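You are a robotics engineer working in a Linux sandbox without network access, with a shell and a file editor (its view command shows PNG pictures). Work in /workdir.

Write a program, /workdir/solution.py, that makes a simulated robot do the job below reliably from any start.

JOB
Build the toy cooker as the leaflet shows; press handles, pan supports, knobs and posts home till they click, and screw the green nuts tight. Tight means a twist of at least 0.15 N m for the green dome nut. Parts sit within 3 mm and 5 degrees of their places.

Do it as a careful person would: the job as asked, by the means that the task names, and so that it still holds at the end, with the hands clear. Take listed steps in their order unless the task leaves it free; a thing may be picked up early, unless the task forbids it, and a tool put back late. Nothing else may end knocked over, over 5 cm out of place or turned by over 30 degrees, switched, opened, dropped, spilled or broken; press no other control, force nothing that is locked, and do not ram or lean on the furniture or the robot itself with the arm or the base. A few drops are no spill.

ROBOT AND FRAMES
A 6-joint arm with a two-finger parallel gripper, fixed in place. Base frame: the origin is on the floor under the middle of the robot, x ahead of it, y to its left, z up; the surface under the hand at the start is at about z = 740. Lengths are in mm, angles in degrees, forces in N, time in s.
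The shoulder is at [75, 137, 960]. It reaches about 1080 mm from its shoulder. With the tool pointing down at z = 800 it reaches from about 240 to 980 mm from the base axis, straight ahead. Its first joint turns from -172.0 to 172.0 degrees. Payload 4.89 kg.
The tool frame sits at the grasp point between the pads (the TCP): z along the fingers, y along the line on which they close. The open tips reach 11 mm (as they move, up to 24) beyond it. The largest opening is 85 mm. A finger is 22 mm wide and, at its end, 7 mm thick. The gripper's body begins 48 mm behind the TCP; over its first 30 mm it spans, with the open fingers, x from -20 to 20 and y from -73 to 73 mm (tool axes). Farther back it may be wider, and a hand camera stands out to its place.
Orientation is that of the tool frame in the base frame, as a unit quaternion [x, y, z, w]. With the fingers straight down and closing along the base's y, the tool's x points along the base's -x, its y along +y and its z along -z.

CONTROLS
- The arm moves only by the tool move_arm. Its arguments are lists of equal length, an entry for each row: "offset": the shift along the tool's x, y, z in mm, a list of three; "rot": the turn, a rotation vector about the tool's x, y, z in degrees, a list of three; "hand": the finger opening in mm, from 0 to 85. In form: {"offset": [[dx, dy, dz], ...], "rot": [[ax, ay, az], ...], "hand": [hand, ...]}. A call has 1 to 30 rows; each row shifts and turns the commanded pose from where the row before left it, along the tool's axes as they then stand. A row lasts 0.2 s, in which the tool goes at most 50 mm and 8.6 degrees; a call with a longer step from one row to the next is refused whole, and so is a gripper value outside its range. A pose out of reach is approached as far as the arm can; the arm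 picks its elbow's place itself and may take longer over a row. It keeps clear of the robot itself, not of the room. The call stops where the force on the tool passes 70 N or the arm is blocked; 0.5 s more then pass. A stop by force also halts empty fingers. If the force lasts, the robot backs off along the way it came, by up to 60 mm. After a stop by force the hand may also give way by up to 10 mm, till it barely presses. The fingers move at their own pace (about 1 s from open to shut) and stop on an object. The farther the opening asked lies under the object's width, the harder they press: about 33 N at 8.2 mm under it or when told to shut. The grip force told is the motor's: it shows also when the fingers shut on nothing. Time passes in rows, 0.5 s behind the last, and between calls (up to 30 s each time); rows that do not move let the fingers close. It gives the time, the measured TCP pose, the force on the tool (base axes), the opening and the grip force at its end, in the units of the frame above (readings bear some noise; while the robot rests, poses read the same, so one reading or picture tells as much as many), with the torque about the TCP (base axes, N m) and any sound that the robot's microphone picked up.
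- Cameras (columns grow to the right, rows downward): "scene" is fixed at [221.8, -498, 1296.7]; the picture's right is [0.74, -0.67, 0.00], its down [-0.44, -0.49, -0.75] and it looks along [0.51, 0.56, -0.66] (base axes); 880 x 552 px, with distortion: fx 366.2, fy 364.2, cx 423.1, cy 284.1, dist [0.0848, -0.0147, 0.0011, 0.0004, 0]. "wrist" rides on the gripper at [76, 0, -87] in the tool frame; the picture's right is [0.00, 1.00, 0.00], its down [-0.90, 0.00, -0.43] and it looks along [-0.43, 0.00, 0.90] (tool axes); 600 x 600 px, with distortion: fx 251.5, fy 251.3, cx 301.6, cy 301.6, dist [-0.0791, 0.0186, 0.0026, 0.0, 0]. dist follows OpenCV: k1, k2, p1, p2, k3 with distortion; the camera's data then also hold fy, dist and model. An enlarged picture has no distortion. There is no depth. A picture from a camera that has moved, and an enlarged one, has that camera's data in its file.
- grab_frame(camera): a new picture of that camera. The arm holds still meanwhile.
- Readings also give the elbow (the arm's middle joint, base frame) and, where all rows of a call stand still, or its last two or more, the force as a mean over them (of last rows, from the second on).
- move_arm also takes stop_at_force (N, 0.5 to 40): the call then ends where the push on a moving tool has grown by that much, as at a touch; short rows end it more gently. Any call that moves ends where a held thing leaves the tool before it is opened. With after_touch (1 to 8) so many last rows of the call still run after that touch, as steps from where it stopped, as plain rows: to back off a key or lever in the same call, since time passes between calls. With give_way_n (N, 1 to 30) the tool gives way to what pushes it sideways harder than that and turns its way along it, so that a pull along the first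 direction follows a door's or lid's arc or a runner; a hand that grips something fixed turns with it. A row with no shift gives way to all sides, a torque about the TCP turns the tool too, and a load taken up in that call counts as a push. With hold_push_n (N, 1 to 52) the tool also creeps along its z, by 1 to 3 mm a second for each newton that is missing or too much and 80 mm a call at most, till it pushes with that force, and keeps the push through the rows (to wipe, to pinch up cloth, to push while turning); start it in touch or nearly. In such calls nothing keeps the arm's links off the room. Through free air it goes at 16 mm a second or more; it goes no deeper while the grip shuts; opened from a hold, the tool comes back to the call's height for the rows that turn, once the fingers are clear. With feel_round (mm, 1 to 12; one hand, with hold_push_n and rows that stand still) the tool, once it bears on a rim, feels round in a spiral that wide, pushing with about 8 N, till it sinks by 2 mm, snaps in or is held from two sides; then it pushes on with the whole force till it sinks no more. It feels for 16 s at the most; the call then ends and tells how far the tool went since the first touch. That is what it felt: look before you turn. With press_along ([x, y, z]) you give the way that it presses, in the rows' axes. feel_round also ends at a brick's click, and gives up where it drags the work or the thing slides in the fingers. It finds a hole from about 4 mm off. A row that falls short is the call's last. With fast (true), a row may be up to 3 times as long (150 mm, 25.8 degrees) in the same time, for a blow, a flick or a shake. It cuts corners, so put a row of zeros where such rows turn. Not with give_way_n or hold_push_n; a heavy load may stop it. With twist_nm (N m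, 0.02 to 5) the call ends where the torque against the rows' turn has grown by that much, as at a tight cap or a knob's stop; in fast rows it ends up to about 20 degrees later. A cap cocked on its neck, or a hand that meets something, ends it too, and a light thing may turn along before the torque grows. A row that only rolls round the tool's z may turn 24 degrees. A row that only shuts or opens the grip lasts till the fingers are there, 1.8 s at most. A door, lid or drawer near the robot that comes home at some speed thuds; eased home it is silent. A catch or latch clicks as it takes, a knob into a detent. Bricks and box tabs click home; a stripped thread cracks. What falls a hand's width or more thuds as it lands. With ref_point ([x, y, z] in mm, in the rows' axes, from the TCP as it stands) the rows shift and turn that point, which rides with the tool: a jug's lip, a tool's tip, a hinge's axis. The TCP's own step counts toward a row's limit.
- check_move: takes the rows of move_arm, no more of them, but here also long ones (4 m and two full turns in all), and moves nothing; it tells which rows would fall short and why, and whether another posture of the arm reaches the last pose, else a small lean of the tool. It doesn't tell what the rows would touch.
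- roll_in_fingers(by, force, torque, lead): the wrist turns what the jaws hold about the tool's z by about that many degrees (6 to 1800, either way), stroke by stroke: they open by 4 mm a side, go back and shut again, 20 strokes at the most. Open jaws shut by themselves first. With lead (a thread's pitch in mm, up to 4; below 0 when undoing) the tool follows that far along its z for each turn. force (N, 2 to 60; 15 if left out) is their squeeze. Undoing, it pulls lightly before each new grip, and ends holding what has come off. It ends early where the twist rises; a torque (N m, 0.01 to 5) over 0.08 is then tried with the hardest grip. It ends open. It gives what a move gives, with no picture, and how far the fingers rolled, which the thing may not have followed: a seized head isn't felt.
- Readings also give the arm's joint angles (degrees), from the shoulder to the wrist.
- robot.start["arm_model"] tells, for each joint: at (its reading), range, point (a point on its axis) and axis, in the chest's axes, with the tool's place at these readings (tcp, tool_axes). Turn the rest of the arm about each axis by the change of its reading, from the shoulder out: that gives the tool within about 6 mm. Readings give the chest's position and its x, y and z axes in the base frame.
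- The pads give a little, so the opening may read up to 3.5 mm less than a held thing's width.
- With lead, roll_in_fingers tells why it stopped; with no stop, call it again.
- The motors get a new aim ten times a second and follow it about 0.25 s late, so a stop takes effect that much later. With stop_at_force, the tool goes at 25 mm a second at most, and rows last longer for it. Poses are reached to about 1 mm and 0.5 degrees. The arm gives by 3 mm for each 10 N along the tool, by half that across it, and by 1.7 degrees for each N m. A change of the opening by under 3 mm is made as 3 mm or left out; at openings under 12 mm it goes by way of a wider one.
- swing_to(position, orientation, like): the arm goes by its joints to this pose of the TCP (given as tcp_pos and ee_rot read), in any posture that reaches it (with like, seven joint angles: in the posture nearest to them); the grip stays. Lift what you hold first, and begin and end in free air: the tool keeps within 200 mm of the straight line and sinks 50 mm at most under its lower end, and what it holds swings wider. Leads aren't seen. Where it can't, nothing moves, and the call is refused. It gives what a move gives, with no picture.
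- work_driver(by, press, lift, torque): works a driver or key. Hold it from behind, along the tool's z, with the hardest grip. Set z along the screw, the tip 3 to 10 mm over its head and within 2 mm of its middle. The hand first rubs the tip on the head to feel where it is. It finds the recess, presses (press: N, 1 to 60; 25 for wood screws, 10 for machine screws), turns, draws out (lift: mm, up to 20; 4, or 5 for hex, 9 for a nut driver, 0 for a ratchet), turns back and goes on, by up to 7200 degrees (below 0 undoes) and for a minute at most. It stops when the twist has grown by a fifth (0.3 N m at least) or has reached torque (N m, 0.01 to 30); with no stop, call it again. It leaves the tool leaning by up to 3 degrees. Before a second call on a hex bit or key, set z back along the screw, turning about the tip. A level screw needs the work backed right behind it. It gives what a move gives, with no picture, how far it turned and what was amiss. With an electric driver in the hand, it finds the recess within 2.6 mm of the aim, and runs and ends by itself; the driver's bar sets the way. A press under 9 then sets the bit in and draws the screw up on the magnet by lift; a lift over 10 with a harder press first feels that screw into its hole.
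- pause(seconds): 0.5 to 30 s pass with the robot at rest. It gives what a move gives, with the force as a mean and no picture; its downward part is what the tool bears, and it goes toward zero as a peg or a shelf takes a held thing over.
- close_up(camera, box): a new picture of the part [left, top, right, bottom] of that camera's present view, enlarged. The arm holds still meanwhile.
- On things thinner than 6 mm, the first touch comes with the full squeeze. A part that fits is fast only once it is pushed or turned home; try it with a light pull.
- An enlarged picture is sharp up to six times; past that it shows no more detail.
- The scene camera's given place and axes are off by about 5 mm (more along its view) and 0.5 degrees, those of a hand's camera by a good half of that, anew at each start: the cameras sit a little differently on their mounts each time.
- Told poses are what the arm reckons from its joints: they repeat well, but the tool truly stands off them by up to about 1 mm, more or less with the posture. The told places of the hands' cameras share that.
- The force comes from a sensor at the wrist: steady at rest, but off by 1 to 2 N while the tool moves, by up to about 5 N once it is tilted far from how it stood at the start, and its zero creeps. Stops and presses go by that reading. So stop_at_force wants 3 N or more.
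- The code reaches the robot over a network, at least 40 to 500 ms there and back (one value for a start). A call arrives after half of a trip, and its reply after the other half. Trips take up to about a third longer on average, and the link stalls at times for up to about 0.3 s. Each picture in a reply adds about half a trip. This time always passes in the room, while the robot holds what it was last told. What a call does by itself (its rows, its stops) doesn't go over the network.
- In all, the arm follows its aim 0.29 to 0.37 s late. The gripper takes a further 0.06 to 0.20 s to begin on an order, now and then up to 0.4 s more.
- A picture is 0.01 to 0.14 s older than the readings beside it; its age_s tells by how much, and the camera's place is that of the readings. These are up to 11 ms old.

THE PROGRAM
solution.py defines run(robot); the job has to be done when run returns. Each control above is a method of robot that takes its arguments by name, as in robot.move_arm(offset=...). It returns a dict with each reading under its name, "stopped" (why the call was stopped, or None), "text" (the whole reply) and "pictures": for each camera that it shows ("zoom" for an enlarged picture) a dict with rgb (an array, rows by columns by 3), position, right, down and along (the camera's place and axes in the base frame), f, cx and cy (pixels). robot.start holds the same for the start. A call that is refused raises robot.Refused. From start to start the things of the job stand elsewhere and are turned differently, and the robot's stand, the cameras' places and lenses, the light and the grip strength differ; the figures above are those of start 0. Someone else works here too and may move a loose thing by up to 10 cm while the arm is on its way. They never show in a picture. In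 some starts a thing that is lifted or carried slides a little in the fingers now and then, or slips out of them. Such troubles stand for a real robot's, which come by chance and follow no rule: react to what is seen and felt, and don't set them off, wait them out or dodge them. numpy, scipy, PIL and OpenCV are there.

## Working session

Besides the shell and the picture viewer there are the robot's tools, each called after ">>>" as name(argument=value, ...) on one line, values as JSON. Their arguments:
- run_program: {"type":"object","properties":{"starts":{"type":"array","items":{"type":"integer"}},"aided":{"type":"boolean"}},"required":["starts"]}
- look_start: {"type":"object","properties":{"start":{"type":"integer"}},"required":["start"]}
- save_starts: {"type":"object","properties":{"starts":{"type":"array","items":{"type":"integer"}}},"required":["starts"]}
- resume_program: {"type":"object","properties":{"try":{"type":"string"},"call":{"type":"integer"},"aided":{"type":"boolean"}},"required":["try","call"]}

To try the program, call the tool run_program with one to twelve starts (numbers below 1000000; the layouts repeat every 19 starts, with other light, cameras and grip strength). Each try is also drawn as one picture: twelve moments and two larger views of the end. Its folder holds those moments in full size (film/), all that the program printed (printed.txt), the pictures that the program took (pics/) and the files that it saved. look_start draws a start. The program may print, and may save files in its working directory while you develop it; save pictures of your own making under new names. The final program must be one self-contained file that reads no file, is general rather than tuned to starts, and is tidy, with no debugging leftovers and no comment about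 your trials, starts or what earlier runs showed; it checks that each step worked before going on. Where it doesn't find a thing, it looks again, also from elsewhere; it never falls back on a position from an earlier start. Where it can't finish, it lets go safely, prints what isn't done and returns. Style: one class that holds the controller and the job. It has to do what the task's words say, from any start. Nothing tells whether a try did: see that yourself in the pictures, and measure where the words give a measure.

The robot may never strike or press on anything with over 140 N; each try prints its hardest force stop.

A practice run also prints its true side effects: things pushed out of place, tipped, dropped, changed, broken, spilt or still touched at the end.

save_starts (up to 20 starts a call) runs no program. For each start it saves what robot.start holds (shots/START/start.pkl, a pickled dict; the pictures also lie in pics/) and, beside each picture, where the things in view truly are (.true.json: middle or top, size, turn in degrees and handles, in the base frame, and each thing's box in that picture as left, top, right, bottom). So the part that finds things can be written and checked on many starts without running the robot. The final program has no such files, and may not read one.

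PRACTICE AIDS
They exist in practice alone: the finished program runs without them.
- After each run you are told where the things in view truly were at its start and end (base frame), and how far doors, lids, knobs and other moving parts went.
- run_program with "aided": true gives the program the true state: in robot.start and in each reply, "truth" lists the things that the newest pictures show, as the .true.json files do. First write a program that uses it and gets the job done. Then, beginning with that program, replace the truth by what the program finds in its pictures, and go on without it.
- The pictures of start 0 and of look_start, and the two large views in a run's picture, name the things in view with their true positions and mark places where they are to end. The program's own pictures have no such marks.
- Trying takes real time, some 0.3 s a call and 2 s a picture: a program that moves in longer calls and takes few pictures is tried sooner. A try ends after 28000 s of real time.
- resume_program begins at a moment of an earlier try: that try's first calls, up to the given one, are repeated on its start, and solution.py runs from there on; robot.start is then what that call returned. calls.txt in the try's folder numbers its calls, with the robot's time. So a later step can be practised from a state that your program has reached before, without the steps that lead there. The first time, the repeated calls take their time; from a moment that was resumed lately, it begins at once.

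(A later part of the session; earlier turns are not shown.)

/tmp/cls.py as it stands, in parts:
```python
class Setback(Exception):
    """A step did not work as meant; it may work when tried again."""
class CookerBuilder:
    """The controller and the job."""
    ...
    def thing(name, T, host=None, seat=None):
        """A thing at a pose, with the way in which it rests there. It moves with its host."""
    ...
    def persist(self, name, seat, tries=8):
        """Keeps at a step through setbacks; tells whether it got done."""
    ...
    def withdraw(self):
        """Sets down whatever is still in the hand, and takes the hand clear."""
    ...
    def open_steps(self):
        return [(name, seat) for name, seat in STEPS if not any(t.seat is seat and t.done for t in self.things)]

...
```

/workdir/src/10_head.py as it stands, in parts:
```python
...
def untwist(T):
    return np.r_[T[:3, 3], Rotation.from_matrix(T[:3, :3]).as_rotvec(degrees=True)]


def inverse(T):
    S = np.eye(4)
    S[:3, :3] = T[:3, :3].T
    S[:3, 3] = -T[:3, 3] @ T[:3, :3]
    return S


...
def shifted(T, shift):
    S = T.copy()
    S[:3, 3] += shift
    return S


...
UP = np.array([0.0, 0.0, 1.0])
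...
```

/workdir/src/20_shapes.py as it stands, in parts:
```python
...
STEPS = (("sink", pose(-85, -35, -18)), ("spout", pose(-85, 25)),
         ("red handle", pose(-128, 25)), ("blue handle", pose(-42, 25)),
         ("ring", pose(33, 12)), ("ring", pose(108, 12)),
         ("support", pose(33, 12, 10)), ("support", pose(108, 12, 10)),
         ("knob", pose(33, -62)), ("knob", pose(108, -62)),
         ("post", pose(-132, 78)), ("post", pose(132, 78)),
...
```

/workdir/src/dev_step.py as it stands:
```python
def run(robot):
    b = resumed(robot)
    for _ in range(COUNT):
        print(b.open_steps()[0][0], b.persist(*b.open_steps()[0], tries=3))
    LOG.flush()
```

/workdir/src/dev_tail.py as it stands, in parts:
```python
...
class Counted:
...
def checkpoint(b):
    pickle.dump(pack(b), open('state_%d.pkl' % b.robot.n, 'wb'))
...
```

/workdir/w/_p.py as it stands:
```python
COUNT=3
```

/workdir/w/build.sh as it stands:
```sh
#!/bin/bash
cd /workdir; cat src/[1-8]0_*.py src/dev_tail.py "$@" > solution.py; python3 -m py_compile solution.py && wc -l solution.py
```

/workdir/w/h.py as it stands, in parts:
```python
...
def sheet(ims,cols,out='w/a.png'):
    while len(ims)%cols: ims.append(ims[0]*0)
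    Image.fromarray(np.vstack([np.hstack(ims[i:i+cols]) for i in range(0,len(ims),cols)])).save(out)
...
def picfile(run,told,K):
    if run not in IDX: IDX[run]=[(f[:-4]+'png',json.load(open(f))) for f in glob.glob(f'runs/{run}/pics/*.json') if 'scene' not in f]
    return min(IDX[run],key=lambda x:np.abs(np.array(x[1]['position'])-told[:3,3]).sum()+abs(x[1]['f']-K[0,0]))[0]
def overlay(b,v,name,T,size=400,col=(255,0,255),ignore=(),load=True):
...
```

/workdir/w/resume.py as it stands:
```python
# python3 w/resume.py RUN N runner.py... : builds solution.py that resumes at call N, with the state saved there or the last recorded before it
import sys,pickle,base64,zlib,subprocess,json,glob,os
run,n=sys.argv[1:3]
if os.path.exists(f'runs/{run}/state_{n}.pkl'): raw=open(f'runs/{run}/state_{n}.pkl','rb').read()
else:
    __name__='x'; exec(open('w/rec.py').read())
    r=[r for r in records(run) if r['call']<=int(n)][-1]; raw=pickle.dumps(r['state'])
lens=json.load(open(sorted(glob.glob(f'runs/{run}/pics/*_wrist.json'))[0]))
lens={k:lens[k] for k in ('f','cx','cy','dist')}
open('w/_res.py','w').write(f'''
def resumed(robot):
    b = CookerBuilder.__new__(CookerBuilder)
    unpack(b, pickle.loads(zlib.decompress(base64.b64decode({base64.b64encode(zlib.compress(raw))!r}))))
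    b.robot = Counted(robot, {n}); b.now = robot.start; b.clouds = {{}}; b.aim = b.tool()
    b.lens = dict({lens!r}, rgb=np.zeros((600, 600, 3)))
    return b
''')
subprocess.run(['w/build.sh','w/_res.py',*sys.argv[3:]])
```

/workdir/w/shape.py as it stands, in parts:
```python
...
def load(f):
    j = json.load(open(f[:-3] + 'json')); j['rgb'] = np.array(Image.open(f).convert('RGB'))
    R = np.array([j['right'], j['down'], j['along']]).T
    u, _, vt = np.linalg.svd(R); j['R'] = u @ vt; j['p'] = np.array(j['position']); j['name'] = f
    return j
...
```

>>> resume_program(try="021_start92", call=74)

```text
start 92: the program ran to its end; ended at 335 s after 81 calls; force stops 0; side effects: none; picture: runs/024_start92/film.png
truly, at the start (base frame, mm): toy cooker body middle [753.0, 16.0, 779.0], turned 12.0 degrees; toy sink middle [887.0, 337.0, 756.0], turned -113.0 degrees; toy spout middle [1058.0, -238.0, 748.0], turned -117.0 degrees; toy hob ring middle [621.0, 446.0, 745.0], turned -161.0 degrees; toy hob ring middle [716.0, 294.0, 745.0], turned 6.0 degrees; tiled back panel middle [813.0, -184.0, 788.0], turned -5.0 degrees; blue top rail middle [712.0, 209.0, 745.0], turned -173.0 degrees; red tap handle middle [887.0, -335.0, 749.0], turned 37.0 degrees; blue tap handle middle [940.0, 427.0, 749.0], turned 37.0 degrees; toy pan support middle [815.0, -352.0, 746.0], turned 93.0 degrees; toy cooker knob middle [571.0, 348.0, 749.0], turned -80.0 degrees; grooved post middle [809.0, -234.0, 807.0], turned -95.0 degrees; green dome nut middle [847.0, -541.0, 752.0], turned -119.0 degrees; toy pan support middle [689.0, -362.0, 746.0], turned 176.0 degrees; toy cooker knob middle [625.0, 324.0, 749.0], turned 129.0 degrees; grooved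 post middle [720.0, -227.0, 807.0], turned -95.0 degrees
truly, at the end (base frame, mm): toy cooker body middle [753.0, 16.0, 779.0], turned 12.0 degrees; toy sink middle [677.0, -36.0, 798.0], turned -168.0 degrees; toy spout middle [667.0, 8.0, 822.0], turned 12.0 degrees; toy hob ring middle [621.0, 446.0, 745.0], turned -161.0 degrees; toy hob ring middle [716.0, 294.0, 745.0], turned 6.0 degrees; tiled back panel middle [813.0, -184.0, 788.0], turned -5.0 degrees; blue top rail middle [712.0, 209.0, 745.0], turned -173.0 degrees; red tap handle middle [622.0, 14.0, 809.0], turned 19.0 degrees; blue tap handle middle [706.0, 32.0, 809.0], turned 76.0 degrees; toy pan support middle [815.0, -352.0, 746.0], turned 93.0 degrees; toy cooker knob middle [571.0, 348.0, 749.0], turned -80.0 degrees; grooved post middle [809.0, -234.0, 807.0], turned -95.0 degrees; green dome nut middle [847.0, -541.0, 752.0], turned -119.0 degrees; toy pan support middle [689.0, -362.0, 746.0], turned 176.0 degrees; toy cooker knob middle [625.0, 324.0, 749.0], turned 129.0 degrees; grooved post middle [720.0, -227.0, 807.0], turned -95.0 degrees
spout True
red handle True
blue handle True
```

```bash
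cd /workdir && cat > w/lg.sh <<'EOF'
#!/bin/bash
# compact log: lg.sh RUN [sed range]
sed -n "${2:-1,\$}p" runs/$1/log.txt | awk '/ load /{k=$1; if(k==last) next; last=k} {print}' | grep -v -E "shows|locate (leaflet|block)" | sed -E 's/ M \[[^]]*\]//; s/stopped in row [0-9]+: //; s/ +/ /g; s/\[ /[/g; s/^\[([0-9]+) [0-9]+\]/\1/; s/([0-9]\.[0-9]{2})[0-9]+/\1/g' | cut -c1-${W:-125}
EOF
chmod +x w/lg.sh; w/lg.sh 024_start92
```

```text
76 load spout [-0. -0.1 -0. -0. 0. 0.5] 0.81 136 172
77 body [-0.19 0.23 -0.11 0. 0. 0.03] share 0.98
78 above off [0.1 -0.08 18.84 -0.08 0.17 -0.48] F [1.8, 0.3, -1.8] w 18.8 clicks 0 
79 down off [0.17 0.01 15.87 -0.1 0.06 -0.48] F [2.4, 0.6, -0.7] w 18.8 clicks 0 the force on
81 pushed off [0.15 0.02 15.92 -0.12 -0.09 -0.47] F [2.2, 1.0, 1.6] w 18.8 clicks 0 
89 above off [-1.87 0.28 18.69 0.31 0.26 0.07] F [1.6, 0.2, -2.2] w 18.8 clicks 0 
90 down off [-1.59 0.12 -0.11 0.31 0.26 0.07] F [2.0, 0.8, -1.2] w 18.8 clicks 0 the force o
90 pressed off [-1.59 0.12 -0.11 0.31 0.26 0.07] F [2.0, 0.8, -1.2] w 18.8 clicks 0 the force o
93 sits spout [0.51 0.47 0.94] share 0.91 293 331
96 look red handle [0.78 0.54 0. 0. 0. -0.6 ] share 1.00 180 180
100 grip red handle lean 0 skew 0 off [-0.07 -0. 0.43] width 23.6 force 37.8 [0.4, -0.1, 0.6]
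104 load red handle [0.1 0. 0.5 -0.1 0.4 0. ] 0.99 141 141
105 body [-0.05 -0.26 0.03 0. 0. 0.02] share 0.99
106 above off [0.56 -0.1 13.87 0.08 -0.22 -0.08] F [0.3, 0.4, 0.4] w 23.6 clicks 0 
107 down off [0.72 -0.08 0.47 0.19 -0.11 -0.08] F [0.9, 0.1, 1.3] w 23.6 clicks 0 the force on
107 pressed off [0.72 -0.08 0.47 0.19 -0.11 -0.08] F [0.9, 0.1, 1.3] w 23.6 clicks 0 the force on
110 sits red handle [0.67 -1.15 0.48] share 1.00 180 180
116 top press 20 -0.52 [0.7, 0.1, 3.2] 1
120 look blue handle [0.86 1.39 0. 0. 0. 0.52] share 0.99 185 185
124 grip blue handle lean -21 skew 0 off [-0.85 0. -0.66] width 23.6 force 35.7 [0.9, 0.6, 0.2]
128 load blue handle [-0.1 0.1 0.4 -0. 0.8 -0. ] 0.87 112 136
130 laid -0.31 the force on the tool changed by as much as was asked; the commanded pose now lies on the row's line, as far a
134 look blue handle [0.44 -0.6 0. 0. 0. 0.39] share 1.00 180 180
138 grip blue handle lean 0 skew 0 off [0.21 -0. 0.23] width 23.6 force 37.5 [0.7, 0.2, 1.1]
142 load blue handle [-0.1 0. 0.3 0. 0. -0. ] 0.97 145 147
143 body [-0.02 0.18 0.07 0. 0. -0.02] share 0.98
144 above off [-0.04 -0.03 13.54 0.23 0.09 -0.15] F [0.8, 0.4, 0.7] w 23.6 clicks 1 
145 down off [0.16 0.2 0.74 0.23 0.09 -0.15] F [0.5, 0.2, 1.1] w 23.6 clicks 1 the force on
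145 pressed off [0.16 0.2 0.74 0.23 0.09 -0.15] F [0.5, 0.2, 1.1] w 23.6 clicks 1 the force on
148 sits blue handle [0.07 -0.81 0.21] share 0.95 170 180
154 top press 20 -0.69 [0.4, 0.1, 3.3] 1
```

```bash
cd /workdir && cat > src/dev_drop.py <<'EOF'
# practice runner: lets each part go once during a carry
import random
_send = CookerBuilder.send
def send(self, path, still=2, **options):
    path = list(path)
    drop = getattr(self, 'drop', None)
    if self.held and (drop == 'carry' and len(path) > 6 and not options or drop == 'late' and options.get('stop_at_force') == 10 and still == 3):
        self.drop = None
        k = self.rng.randint(2, len(path) - 1) if drop == 'carry' else len(path)
        if k > 4: _send(self, path[:k - 3], still=0); path = path[k - 3:]; k = 3
        if drop == 'late':
            _send(self, path[:k - 1], still=0); path = [shifted(path[k - 1], 6 * UP)]; k = 1
        batch = path[:k] + path[k - 1:k] * 2
        rows = np.array([untwist(inverse(a) @ b) for a, b in zip([self.aim] + batch, batch)])
        self.robot.move_arm(offset=rows[:, :3].tolist(), rot=rows[:, 3:].tolist(), hand=[min(85., self.held.hold.width + 12.)] * len(rows))
        self.aim = batch[-1]
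        self.debug("DROPPED", drop, self.held.name, (self.aim @ self.held.pose)[:3, 3])
        held = self.held; self.held = None; self.opening = min(85., held.hold.width + 12.)
        _send(self, [], still=6)
        self.lost = self.thing(held.name, self.aim @ held.pose); raise Setback("dropped")
    return _send(self, path, still, **options)
CookerBuilder.send = send
def run(robot):
    b = CookerBuilder(Counted(robot))
    b.rng = random.Random(int(np.asarray(robot.start["pictures"]["wrist"]["rgb"], float).sum()))
    sys_print = print
    import io
    for step, (name, seat) in enumerate(STEPS):
        b.debug("=====", step, name)
        b.drop = b.rng.random() < DROP.get(name, 0.6) and b.rng.choice(['carry'] * 3 + ['late'])
        with contextlib.redirect_stdout(io.StringIO()):
            done = b.persist(name, seat, tries=5)
        if not done:
            print("NOT DONE", step, name); b.debug("NOT DONE")
            if b.held: b.withdraw()
            if name in ("post", "panel", "rail"): break
        b.checkpoint()
    b.withdraw()
    print('end at', b.now['time'], 'cpu', round(time.process_time()), [n for n, _ in b.open_steps()])
DROP = {"panel": 0, "post": 0.4, "rail": 0.8, "sink": 0.8, "spout": 0.8}
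EOF
w/build.sh src/dev_drop.py
```

```text
1908 solution.py
```

>>> run_program(starts=[79,81,82,83,85,88])

```text
start 79: the program ran to its end; ended at 1527 s after 720 calls; force stops 0; side effects: none; picture: runs/025_start79/film.png
truly, at the start (base frame, mm): toy cooker body middle [722.0, -46.0, 779.0], turned -87.0 degrees; toy sink middle [882.0, 3.0, 756.0], turned -112.0 degrees; toy spout middle [551.0, -92.0, 748.0], turned 62.0 degrees; toy hob ring middle [767.0, 358.0, 745.0], turned -82.0 degrees; toy hob ring middle [923.0, 283.0, 745.0], turned -160.0 degrees; tiled back panel middle [731.0, -249.0, 788.0], turned 4.0 degrees; blue top rail middle [687.0, 159.0, 745.0], turned 7.0 degrees; red tap handle middle [531.0, -318.0, 749.0], turned 127.0 degrees; blue tap handle middle [675.0, 383.0, 749.0], turned 147.0 degrees; toy pan support middle [765.0, -498.0, 746.0], turned 162.0 degrees; toy cooker knob middle [658.0, 267.0, 749.0], turned 101.0 degrees; grooved post middle [734.0, -298.0, 807.0], turned -86.0 degrees; green dome nut middle [748.0, -389.0, 752.0], turned -58.0 degrees; toy pan support middle [564.0, -437.0, 746.0], turned 32.0 degrees; toy cooker knob middle [876.0, 178.0, 749.0], turned 151.0 degrees; grooved post middle [645.0, -304.0, 807.0], turned -86.0 degrees
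truly, at the end (base frame, mm): toy cooker body middle [722.0, -46.0, 779.0], turned -87.0 degrees; toy sink middle [689.0, 38.0, 807.0], turned -87.0 degrees; toy spout middle [728.0, 40.0, 822.0], turned -87.0 degrees; toy hob ring middle [740.0, -153.0, 805.0], turned -142.0 degrees; toy hob ring middle [735.0, -78.0, 805.0], turned 173.0 degrees; tiled back panel middle [731.0, -249.0, 788.0], turned 4.0 degrees; blue top rail middle [687.0, 159.0, 745.0], turned 7.0 degrees; red tap handle middle [741.0, 83.0, 809.0], turned -41.0 degrees; blue tap handle middle [745.0, -3.0, 809.0], turned 91.0 degrees; toy pan support middle [736.0, -78.0, 817.0], turned -177.0 degrees; toy cooker knob middle [662.0, -81.0, 809.0], turned 59.0 degrees; grooved post middle [794.0, 90.0, 846.0], turned -87.0 degrees; green dome nut middle [748.0, -389.0, 752.0], turned -58.0 degrees; toy pan support middle [739.0, -153.0, 817.0], turned 3.0 degrees; toy cooker knob middle [665.0, -156.0, 809.0], turned 123.0 degrees; grooved post middle [690.0, -278.0, 823.0], turned -89.0 degrees
NOT DONE 0 sink
NOT DONE 11 post
end at 1527.3 cpu 141 ['sink', 'post', 'panel', 'rail', 'nut', 'nut']

start 81: the program ran to its end; ended at 2313 s after 1020 calls; force stops 0; side effects: none; picture: runs/025_start81/film.png
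truly, at the start (base frame, mm): toy cooker body middle [666.0, -25.0, 779.0], turned 18.0 degrees; toy sink middle [775.0, 316.0, 756.0], turned -39.0 degrees; toy spout middle [604.0, -466.0, 748.0], turned -61.0 degrees; toy hob ring middle [663.0, 331.0, 745.0], turned 121.0 degrees; toy hob ring middle [671.0, 458.0, 745.0], turned -169.0 degrees; tiled back panel middle [652.0, -231.0, 788.0], turned 4.0 degrees; blue top rail middle [634.0, 205.0, 745.0], turned -1.0 degrees; red tap handle middle [715.0, -377.0, 749.0], turned 18.0 degrees; blue tap handle middle [568.0, 331.0, 749.0], turned -158.0 degrees; toy pan support middle [755.0, -519.0, 746.0], turned 142.0 degrees; toy cooker knob middle [865.0, 452.0, 749.0], turned 22.0 degrees; grooved post middle [656.0, -281.0, 807.0], turned -86.0 degrees; green dome nut middle [694.0, -442.0, 752.0], turned 22.0 degrees; toy pan support middle [579.0, -362.0, 746.0], turned -2.0 degrees; toy cooker knob middle [530.0, 143.0, 749.0], turned 91.0 degrees; grooved post middle [566.0, -288.0, 807.0], turned -86.0 degrees
truly, at the end (base frame, mm): toy cooker body middle [666.0, -25.0, 779.0], turned 18.0 degrees; toy sink middle [642.0, 10.0, 840.0], turned 17.0 degrees; toy spout middle [625.0, -150.0, 748.0], turned 43.0 degrees; toy hob ring middle [766.0, 19.0, 805.0], turned 90.0 degrees; toy hob ring middle [694.0, -3.0, 805.0], turned 134.0 degrees; tiled back panel middle [652.0, -233.0, 788.0], turned 4.0 degrees; blue top rail middle [634.0, 205.0, 745.0], turned -1.0 degrees; red tap handle middle [537.0, -41.0, 809.0], turned 21.0 degrees; blue tap handle middle [618.0, -14.0, 811.0], turned -131.0 degrees; toy pan support middle [765.0, 20.0, 817.0], turned -72.0 degrees; toy cooker knob middle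 [788.0, -51.0, 809.0], turned -14.0 degrees; grooved post middle [517.0, 8.0, 846.0], turned 18.0 degrees; green dome nut middle [694.0, -442.0, 752.0], turned 22.0 degrees; toy pan support middle [694.0, -3.0, 817.0], turned 18.0 degrees; toy cooker knob middle [717.0, -74.0, 809.0], turned -11.0 degrees; grooved post middle [768.0, 90.0, 846.0], turned 18.0 degrees
NOT DONE 0 sink
NOT DONE 1 spout
NOT DONE 3 blue handle
NOT DONE 12 panel
end at 2312.7 cpu 217 ['sink', 'spout', 'blue handle', 'panel', 'rail', 'nut', 'nut']

start 82: the program ran to its end; ended at 2299 s after 910 calls; force stops 0; side effects: none; picture: runs/025_start82/film.png
truly, at the start (base frame, mm): toy cooker body middle [598.0, 53.0, 779.0], turned -91.0 degrees; toy sink middle [698.0, 341.0, 756.0], turned 176.0 degrees; toy spout middle [775.0, 26.0, 748.0], turned -51.0 degrees; toy hob ring middle [596.0, 361.0, 745.0], turned 110.0 degrees; toy hob ring middle [647.0, 481.0, 745.0], turned -64.0 degrees; tiled back panel middle [635.0, -159.0, 788.0], turned 0.0 degrees; blue top rail middle [581.0, 271.0, 745.0], turned 1.0 degrees; red tap handle middle [488.0, -306.0, 749.0], turned 94.0 degrees; blue tap handle middle [584.0, 561.0, 749.0], turned -148.0 degrees; toy pan support middle [754.0, -412.0, 746.0], turned 94.0 degrees; toy cooker knob middle [441.0, 351.0, 749.0], turned -95.0 degrees; grooved post middle [635.0, -209.0, 807.0], turned -90.0 degrees; green dome nut middle [531.0, -413.0, 752.0], turned -123.0 degrees; toy pan support middle [584.0, -318.0, 746.0], turned -154.0 degrees; toy cooker knob middle [494.0, 498.0, 749.0], turned 70.0 degrees; grooved post middle [545.0, -209.0, 807.0], turned -90.0 degrees
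truly, at the end (base frame, mm): toy cooker body middle [598.0, 53.0, 779.0], turned -91.0 degrees; toy sink middle [565.0, 139.0, 798.0], turned -91.0 degrees; toy spout middle [609.0, 138.0, 822.0], turned -91.0 degrees; toy hob ring middle [608.0, -55.0, 805.0], turned -2.0 degrees; toy hob ring middle [609.0, 20.0, 805.0], turned -113.0 degrees; tiled back panel middle [675.0, 52.0, 844.0], turned -91.0 degrees; blue top rail middle [675.0, 51.0, 895.0], turned -91.0 degrees; red tap handle middle [625.0, 181.0, 809.0], turned 1.0 degrees; blue tap handle middle [727.0, 400.0, 749.0], turned -85.0 degrees; toy pan support middle [753.0, -292.0, 763.0], turned -169.0 degrees; toy cooker knob middle [536.0, 21.0, 809.0], turned 143.0 degrees; grooved post middle [678.0, 184.0, 846.0], turned 89.0 degrees; green dome nut middle [678.0, 184.0, 913.0], turned -98.0 degrees; toy pan support middle [610.0, 20.0, 817.0], turned 179.0 degrees; toy cooker knob middle [534.0, -54.0, 809.0], turned 39.0 degrees; grooved post middle [674.0, -80.0, 846.0], turned -91.0 degrees
NOT DONE 3 blue handle
NOT DONE 7 support
NOT DONE 15 nut
end at 2298.7 cpu 182 ['blue handle', 'support', 'nut']

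start 83: the program ran to its end; ended at 1919 s after 847 calls; force stops 0; side effects: none; picture: runs/025_start83/film.png
truly, at the start (base frame, mm): toy cooker body middle [607.0, -154.0, 779.0], turned 106.0 degrees; toy sink middle [642.0, 299.0, 756.0], turned 14.0 degrees; toy spout middle [856.0, -391.0, 748.0], turned -65.0 degrees; toy hob ring middle [442.0, 134.0, 745.0], turned 26.0 degrees; toy hob ring middle [523.0, 242.0, 745.0], turned -105.0 degrees; tiled back panel middle [515.0, -369.0, 788.0], turned -3.0 degrees; blue top rail middle [550.0, 60.0, 745.0], turned 1.0 degrees; red tap handle middle [409.0, -622.0, 749.0], turned 24.0 degrees; blue tap handle middle [691.0, 148.0, 749.0], turned -77.0 degrees; toy pan support middle [713.0, -477.0, 746.0], turned -61.0 degrees; toy cooker knob middle [415.0, -32.0, 749.0], turned 88.0 degrees; grooved post middle [513.0, -419.0, 807.0], turned -93.0 degrees; green dome nut middle [523.0, -499.0, 752.0], turned -45.0 degrees; toy pan support middle [706.0, -586.0, 746.0], turned 53.0 degrees; toy cooker knob middle [601.0, 168.0, 749.0], turned 102.0 degrees; grooved post middle [423.0, -414.0, 807.0], turned -93.0 degrees
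truly, at the end (base frame, mm): toy cooker body middle [607.0, -154.0, 779.0], turned 106.0 degrees; toy sink middle [723.0, 150.0, 756.0], turned -55.0 degrees; toy spout middle [621.0, -239.0, 822.0], turned 106.0 degrees; toy hob ring middle [586.0, -126.0, 805.0], turned 57.0 degrees; toy hob ring middle [565.0, -53.0, 805.0], turned -152.0 degrees; tiled back panel middle [515.0, -369.0, 788.0], turned -3.0 degrees; blue top rail middle [550.0, 60.0, 745.0], turned 1.0 degrees; red tap handle middle [618.0, -284.0, 809.0], turned 30.0 degrees; blue tap handle middle [594.0, -201.0, 809.0], turned -45.0 degrees; toy pan support middle [586.0, -125.0, 817.0], turned -74.0 degrees; toy cooker knob middle [658.0, -105.0, 809.0], turned 82.0 degrees; grooved post middle [527.0, -389.0, 823.0], turned -87.0 degrees; green dome nut middle [523.0, -498.0, 752.0], turned -45.0 degrees; toy pan support middle [566.0, -53.0, 817.0], turned 106.0 degrees; toy cooker knob middle [637.0, -33.0, 809.0], turned 96.0 degrees; grooved post middle [568.0, -302.0, 846.0], turned -74.0 degrees
NOT DONE 0 sink
NOT DONE 11 post
end at 1918.7 cpu 152 ['sink', 'post', 'panel', 'rail', 'nut', 'nut']

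start 85: the program ran to its end; ended at 2687 s after 1177 calls; force stops 0; side effects: none; picture: runs/025_start85/film.png
truly, at the start (base frame, mm): toy cooker body middle [765.0, 50.0, 779.0], turned -90.0 degrees; toy sink middle [803.0, 317.0, 756.0], turned 39.0 degrees; toy spout middle [590.0, -206.0, 748.0], turned -114.0 degrees; toy hob ring middle [636.0, 454.0, 745.0], turned 179.0 degrees; toy hob ring middle [929.0, 170.0, 745.0], turned 73.0 degrees; tiled back panel middle [775.0, -151.0, 788.0], turned 6.0 degrees; blue top rail middle [596.0, 154.0, 745.0], turned 101.0 degrees; red tap handle middle [710.0, -305.0, 749.0], turned 178.0 degrees; blue tap handle middle [719.0, 254.0, 749.0], turned -9.0 degrees; toy pan support middle [788.0, -378.0, 746.0], turned 176.0 degrees; toy cooker knob middle [886.0, 443.0, 749.0], turned 169.0 degrees; grooved post middle [779.0, -201.0, 807.0], turned -84.0 degrees; green dome nut middle [662.0, -282.0, 752.0], turned -47.0 degrees; toy pan support middle [950.0, -333.0, 746.0], turned -155.0 degrees; toy cooker knob middle [710.0, 405.0, 749.0], turned -80.0 degrees; grooved post middle [690.0, -210.0, 807.0], turned -84.0 degrees
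truly, at the end (base frame, mm): toy cooker body middle [765.0, 50.0, 779.0], turned -90.0 degrees; toy sink middle [730.0, 136.0, 798.0], turned 90.0 degrees; toy spout middle [774.0, 135.0, 822.0], turned -89.0 degrees; toy hob ring middle [772.0, 173.0, 818.0], turned 121.0 degrees; toy hob ring middle [777.0, 17.0, 805.0], turned 57.0 degrees; tiled back panel middle [843.0, 51.0, 844.0], turned -90.0 degrees; blue top rail middle [628.0, 126.0, 757.0], turned 89.0 degrees; red tap handle middle [785.0, -107.0, 752.0], turned -179.0 degrees; blue tap handle middle [790.0, 92.0, 809.0], turned 35.0 degrees; toy pan support middle [811.0, -113.0, 769.0], turned -169.0 degrees; toy cooker knob middle [703.0, -58.0, 809.0], turned 139.0 degrees; grooved post middle [843.0, 182.0, 846.0], turned 90.0 degrees; green dome nut middle [662.0, -282.0, 752.0], turned -47.0 degrees; toy pan support middle [777.0, 17.0, 817.0], turned 90.0 degrees; toy cooker knob middle [703.0, 17.0, 809.0], turned -49.0 degrees; grooved post middle [843.0, -82.0, 846.0], turned 90.0 degrees
NOT DONE 2 red handle
NOT DONE 5 ring
NOT DONE 7 support
NOT DONE 13 rail
end at 2687.2 cpu 257 ['red handle', 'ring', 'support', 'rail', 'nut', 'nut']

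start 88: the program ran to its end; ended at 1842 s after 775 calls; force stops 0; side effects: none; picture: runs/025_start88/film.png
truly, at the start (base frame, mm): toy cooker body middle [686.0, -45.0, 779.0], turned -85.0 degrees; toy sink middle [730.0, 251.0, 756.0], turned -96.0 degrees; toy spout middle [840.0, -302.0, 748.0], turned -70.0 degrees; toy hob ring middle [492.0, 304.0, 745.0], turned 154.0 degrees; toy hob ring middle [466.0, 65.0, 745.0], turned -23.0 degrees; tiled back panel middle [615.0, -260.0, 788.0], turned 0.0 degrees; blue top rail middle [600.0, 160.0, 745.0], turned 1.0 degrees; red tap handle middle [434.0, -333.0, 749.0], turned 60.0 degrees; blue tap handle middle [650.0, 454.0, 749.0], turned -152.0 degrees; toy pan support middle [657.0, -428.0, 746.0], turned -150.0 degrees; toy cooker knob middle [502.0, 221.0, 749.0], turned 178.0 degrees; grooved post middle [615.0, -310.0, 807.0], turned -90.0 degrees; green dome nut middle [469.0, -115.0, 752.0], turned -98.0 degrees; toy pan support middle [872.0, -460.0, 746.0], turned -27.0 degrees; toy cooker knob middle [542.0, -123.0, 749.0], turned 95.0 degrees; grooved post middle [525.0, -310.0, 807.0], turned -90.0 degrees
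truly, at the end (base frame, mm): toy cooker body middle [685.0, -45.0, 779.0], turned -84.0 degrees; toy sink middle [642.0, 36.0, 798.0], turned 95.0 degrees; toy spout middle [687.0, 41.0, 822.0], turned -86.0 degrees; toy hob ring middle [700.0, -77.0, 805.0], turned 63.0 degrees; toy hob ring middle [708.0, -152.0, 805.0], turned -65.0 degrees; tiled back panel middle [763.0, -37.0, 844.0], turned -84.0 degrees; blue top rail middle [763.0, -37.0, 895.0], turned -85.0 degrees; red tap handle middle [698.0, 85.0, 809.0], turned 140.0 degrees; blue tap handle middle [706.0, -1.0, 809.0], turned 138.0 degrees; toy pan support middle [701.0, -76.0, 817.0], turned 95.0 degrees; toy cooker knob middle [634.0, -158.0, 809.0], turned 78.0 degrees; grooved post middle [750.0, 94.0, 846.0], turned -84.0 degrees; green dome nut middle [750.0, 94.0, 913.0], turned -94.0 degrees; toy pan support middle [708.0, -151.0, 817.0], turned 6.0 degrees; toy cooker knob middle [627.0, -84.0, 809.0], turned 69.0 degrees; grooved post middle [776.0, -169.0, 846.0], turned -85.0 degrees
NOT DONE 15 nut
end at 1841.5 cpu 142 ['nut']
```

```bash
cd /workdir && cat > w/drops.py <<'EOF'
import re,sys,glob,collections
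ok=collections.Counter()
for f in sorted(glob.glob(f'runs/{sys.argv[1]}*/log.txt')):
    for sec in open(f).read().split('===== ')[1:]:
        d=re.search(r'\[(\d+) \d+\] DROPPED (\w+) (.*?) \[(.*)\]',sec); bad='NOT DONE' in sec
        if not d and not bad: continue
        sets=[s[:34] for s in re.findall(r'SETBACK (?:the )?(.*)',sec) if s!='dropped']
        if not bad and len(sets)==0: ok[d.group(3)]+=1; continue
        found=re.findall(r'\[(\d+) \d+\] found (.*?) \[.*?\] rest (\d) tilt (\S+) z (\S+) share (\S+) (\w+) (\w+)',sec)
        print(f[9:-8],sec.split('\n')[0],d and (d.group(1),d.group(2),round(float(d.group(4).split()[2]))),'BAD' if bad else 'ok',dict(collections.Counter(sets)))
        print('     ',' | '.join(f'{x[0]} {x[1]} r{x[2]} t{x[3]} z{x[4]} s{x[5]} {x[6]}' for x in found[:4]))
print(dict(ok),sum(ok.values()))
EOF
python3 w/drops.py 025
```

```text
start79 0 sink ('39', 'late', 830) BAD {'no way to take the sink to its sea': 4}
      64 sink r0 t8.1 z33.0 s0.47 body
start79 11 post ('521', 'carry', 881) BAD {'post is not in sight': 4}
      
start81 0 sink ('36', 'carry', 855) BAD {'sink is not in sight': 4}
      
start81 1 spout ('126', 'carry', 897) BAD {'no way to take the spout to its se': 4}
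      152 spout r0 t0.9 z0.1 s0.75 None
start81 3 blue handle None BAD {'blue handle did not click home': 2, 'arm was stopped': 1, 'something is in the way': 2}
      320 blue handle r0 t6.0 z61.8 s0.89 body | 414 blue handle r0 t8.4 z61.7 s0.88 body
start81 7 support ('678', 'carry', 855) ok {'support slipped out of the fingers': 2}
      669 support r0 t0.2 z0.1 s0.92 None | 704 support r1 t0.6 z0.1 s0.81 None | 753 support r0 t0.3 z-0.3 s0.9 None
start81 12 panel None BAD {'panel is not where it was': 1, 'something is in the way': 4}
      974 panel r0 t2.7 z4.1 s0.89 block
start82 3 blue handle ('128', 'carry', 890) BAD {'blue handle did not go into its se': 4}
      153 blue handle r1 t1.1 z0.3 s0.8 None
start82 5 ring ('332', 'carry', 890) ok {'ring did not come between the fing': 1}
      355 ring r0 t11.9 z5.9 s1.0 None | 390 ring r0 t10.6 z5.3 s1.0 None
start82 7 support ('450', 'carry', 866) BAD {'support slipped out of the fingers': 1, 'no way to take the support to its ': 3}
      477 support r1 t0.1 z0.5 s0.86 None | 512 support r0 t89.8 z22.6 s0.89 None
start82 15 nut None BAD {'no way to take the nut to its seat': 5}
      
start83 0 sink ('37', 'carry', 831) BAD {'no way to take the sink to its sea': 4}
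      64 sink r1 t62.8 z26.0 s0.46 None | 75 blue handle r0 t0.1 z-0.3 s0.71 None
start83 11 post None BAD {'post is not in sight': 5}
      
start85 2 red handle ('120', 'carry', 867) BAD {'no way to take the red handle to i': 3, 'red handle is not in sight': 1}
      153 red handle r1 t7.9 z-0.2 s0.85 None | 205 red handle r1 t6.3 z0.0 s0.89 None
start85 5 ring ('277', 'carry', 891) BAD {'ring is not in sight': 4}
      410 red handle r1 t8.4 z-0.3 s0.88 None
start85 7 support None BAD {'no way to take the support to its ': 5}
      649 ring r0 t7.1 z71.4 s0.97 body | 669 red handle r1 t17.5 z0.5 s0.98 None
start85 13 rail ('997', 'carry', 939) BAD {'rail is not in sight': 4}
      1052 red handle r0 t16.0 z1.4 s0.4 None
start88 15 nut None BAD {'nut is not in sight': 5}
      
{'spout': 2, 'red handle': 4, 'blue handle': 1, 'ring': 6, 'support': 4, 'knob': 6, 'sink': 3, 'rail': 1, 'nut': 2, 'post': 3} 32
```

```bash
cd /workdir && ls runs/025_start79/pics | head -5; cat w/ex.py; cat > w/at.py <<'EOF'
# python3 w/at.py size cols run:from:to:x,y,z ... : the best hand-camera picture of a point in a range of calls
exec(open('w/h.py').read())
import os
size=int(sys.argv[1]); ims=[]
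for a in sys.argv[3:]:
    run,lo,hi,p=a.split(':'); p=np.array(eval(p),float); c=[]
    for f in glob.glob(f'runs/{run}/pics/*.json'):
        n=int(os.path.basename(f).split('_')[0])
        if 'scene' in f or 'true' in f or not int(lo)<=n<=int(hi): continue
        j=json.load(open(f)); d=p-j['position']; z=d@j['along']
        if z<20: continue
        u,v=j['cx']+j['f']*(d@j['right'])/z,j['cy']+j['f']*(d@j['down'])/z
        if 60<u<540 and 60<v<430: c.append((min(j['f']/z,3)-z/400,f,u,v,j['f']/z,n))
    if not c: print('none',a); continue
    _,f,u,v,s,n=max(c); r=95*s
    im=Image.open(f[:-4]+'png').convert('RGB').crop((int(u-r),int(v-r),int(u+r),int(v+r))).resize((size,size),Image.BICUBIC)
    im=np.array(im,float); im=np.clip(im*170/np.percentile(im,92),0,255).astype(np.uint8)
    cv2.putText(im,f"{run[4:]} {n}",(4,16),0,.5,(0,255,255),1); ims.append(im)
sheet(ims,int(sys.argv[2]))
EOF
```

```text
000_scene.json
000_scene.png
000_wrist.json
000_wrist.png
002_wrist.json
# python3 w/ex.py size cols nviews run:call ... : examine records
__name__='x'; exec(open('w/rec.py').read())
b=make(0); ims=[]; size=int(sys.argv[1]); nv=int(sys.argv[3])
for a in sys.argv[4:]:
    run,call=a.split(':')
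    for r in records(run):
        if str(r['call']) in call.split(',') and r['tag']=='examine':
          for v in restore(b,run,r)[:nv]:
            im=overlay(b,v,r['name'],r['after'],size)
            cv2.putText(im,f"{run[4:]} {r['call']} {r['name']}",(4,16),0,.5,(0,255,255),1); ims.append(im)
sheet(ims,int(sys.argv[2]))
```

```bash
cd /workdir && python3 w/at.py 330 4 025_start79:40:70:689,38,807 025_start79:522:720:690,-278,823 025_start81:37:120:642,10,840 025_start81:127:200:625,-150,748 025_start82:490:560:753,-292,763 025_start83:38:90:723,150,756 025_start83:600:847:527,-389,823 025_start85:121:220:785,-107,752 025_start85:278:700:772,173,818 025_start85:998:1177:628,126,757 025_start82:129:160:727,400,749 025_start81:940:1020:652,-233,788;  w/lg.sh 025_start88 '/===== 15/,$' | head -12;  w/lg.sh 025_start82 '/===== 15/,$' | head -8; grep "nut \[" runs/025_start8[28]/log.txt | grep -v -E "look|load|sits|seek|exam|found|DROP" | cut -c1-200
```

```text
none 025_start82:129:160:727,400,749
716 ===== 15 nut
716 SETBACK the nut is not in sight
730 locate body [0.56, 0.18] [([686.2, -44.8], -84.3, 0.64, 1009), ([664.4, -47.0], 95.4, 0.2, -1575), ([671.3, -46.5], -84.9
730 seek nut []
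730 SETBACK the nut is not in sight
744 locate body [0.52, 0.2] [([685.8, -45.1], -84.6, 0.56, 1004), ([665.1, -47.0], 95.3, 0.2, -1551), ([671.4, -46.5], -84.8,
744 seek nut []
744 SETBACK the nut is not in sight
758 locate body [0.54, 0.22] [([685.7, -44.9], -84.5, 0.65, 1317), ([665.6, -46.9], 95.3, 0.24, -1408), ([674.6, -46.1], -84.
758 seek nut []
758 SETBACK the nut is not in sight
772 locate body [0.53, 0.17] [([686.1, -44.8], -84.3, 0.66, 1067), ([664.9, -47.0], 95.3, 0.22, -1526), ([670.8, -46.5], -84.
851 ===== 15 nut
851 SETBACK no way to take the nut to its seat
865 locate body [0.62, 0.25] [([597.3, 53.8], -90.8, 0.66, 1433), ([576.6, 54.1], 89.3, 0.21, -1347), ([578.4, 54.1], -90.8, 
865 SETBACK no way to take the nut to its seat
879 locate body [0.53, 0.22] [([596.6, 53.8], -90.7, 0.69, 1323), ([576.8, 54.2], 89.1, 0.17, -1163), ([577.2, 54.1], -90.8, 
879 SETBACK no way to take the nut to its seat
893 locate body [0.61, 0.23] [([597.4, 53.8], -90.7, 0.61, 1369), ([571.6, 54.2], 89.2, 0.2, -1362), ([575.1, 54.1], -90.7, 0
893 SETBACK no way to take the nut to its seat
runs/025_start82/log.txt:[26 53] nut [0.85, 0.8] [([531.0, -412.0], 0, 1.77), ([430.0, 69.0], 0, 1.57)]
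runs/025_start88/log.txt:[26 52] nut [0.81, 0.8] [([469.0, -115.0], 0, 1.72), ([441.0, -405.0], 0, 1.65)]
```

View /workdir/w/a.png

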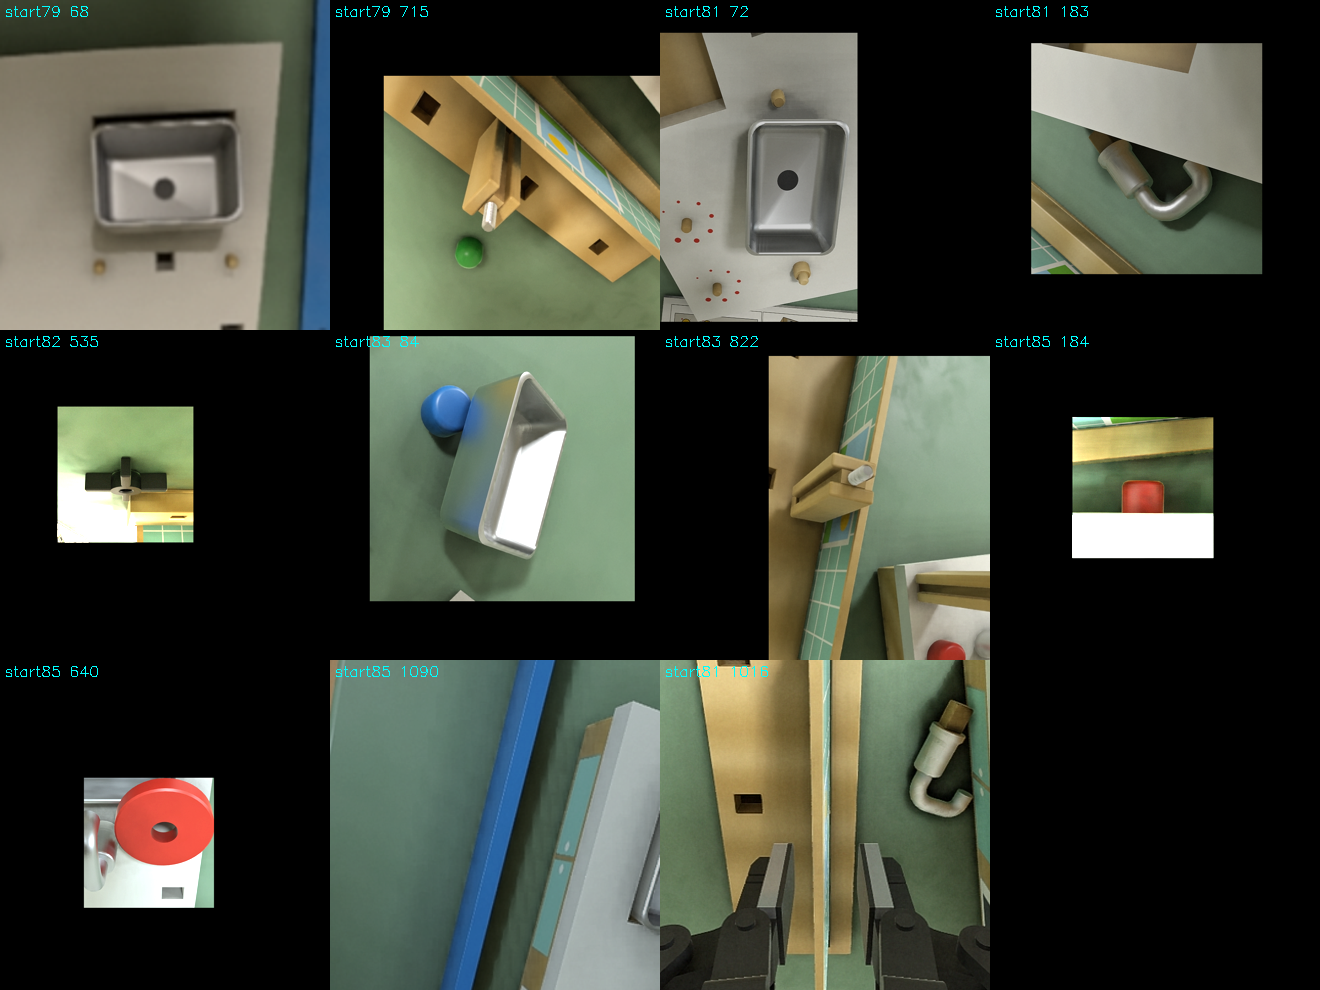

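```bash
cd /workdir; ls; ls src w; wc -l src/*
```

```text
__pycache__
pics
runs
shots
solution.py
src
start0
w
src:
10_head.py
20_shapes.py
30_arm.py
40_vision.py
50_survey.py
60_plan.py
70_hands.py
80_job.py
dev_drop.py
dev_nut.py
dev_probe.py
dev_run.py
dev_run1.py
dev_run2.py
dev_soft.py
dev_step.py
dev_survey.py
dev_tail.py

w:
_p.py
_res.py
a.png
at.py
b.png
belief.py
bench.py
body1.py
body2.pkl
body2.py
body3.py
build.sh
c.png
cal1.pkl
cal1.py
col.py
drops.py
ed.py
ex.py
h.py
hand.py
last.py
lay.py
layouts.pkl
leaf0.png
leaf1.png
lg.sh
maps.py
mont.py
p1.py
parts2.py
pick.py
rec.py
rep.py
resume.py
sc0.png
sc1.png
shape.py
slid.py
src_v1
t_arm.py
t_arm2.py
t_dbg.py
t_dbg2.py
t_dbg3.py
t_far.py
t_far2.py
t_far3.py
t_flip.py
t_load.py
t_look.py
t_model.out
t_model.py
t_old.py
t_old2.py
t_plan.py
t_rescue.py
t_route.py
t_sp.py
t_sp2.py
t_spot.py
t_spout.py
t_spout2.py
t_spout3.py
t_survey.py
t_tint.py
t_x.py
    67 src/10_head.py
   274 src/20_shapes.py
   321 src/30_arm.py
   277 src/40_vision.py
   341 src/50_survey.py
   115 src/60_plan.py
   338 src/70_hands.py
    86 src/80_job.py
    40 src/dev_drop.py
    16 src/dev_nut.py
    16 src/dev_probe.py
     4 src/dev_run.py
     6 src/dev_run1.py
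    30 src/dev_run2.py
     6 src/dev_soft.py
     5 src/dev_step.py
    27 src/dev_survey.py
    49 src/dev_tail.py
  2018 total
```

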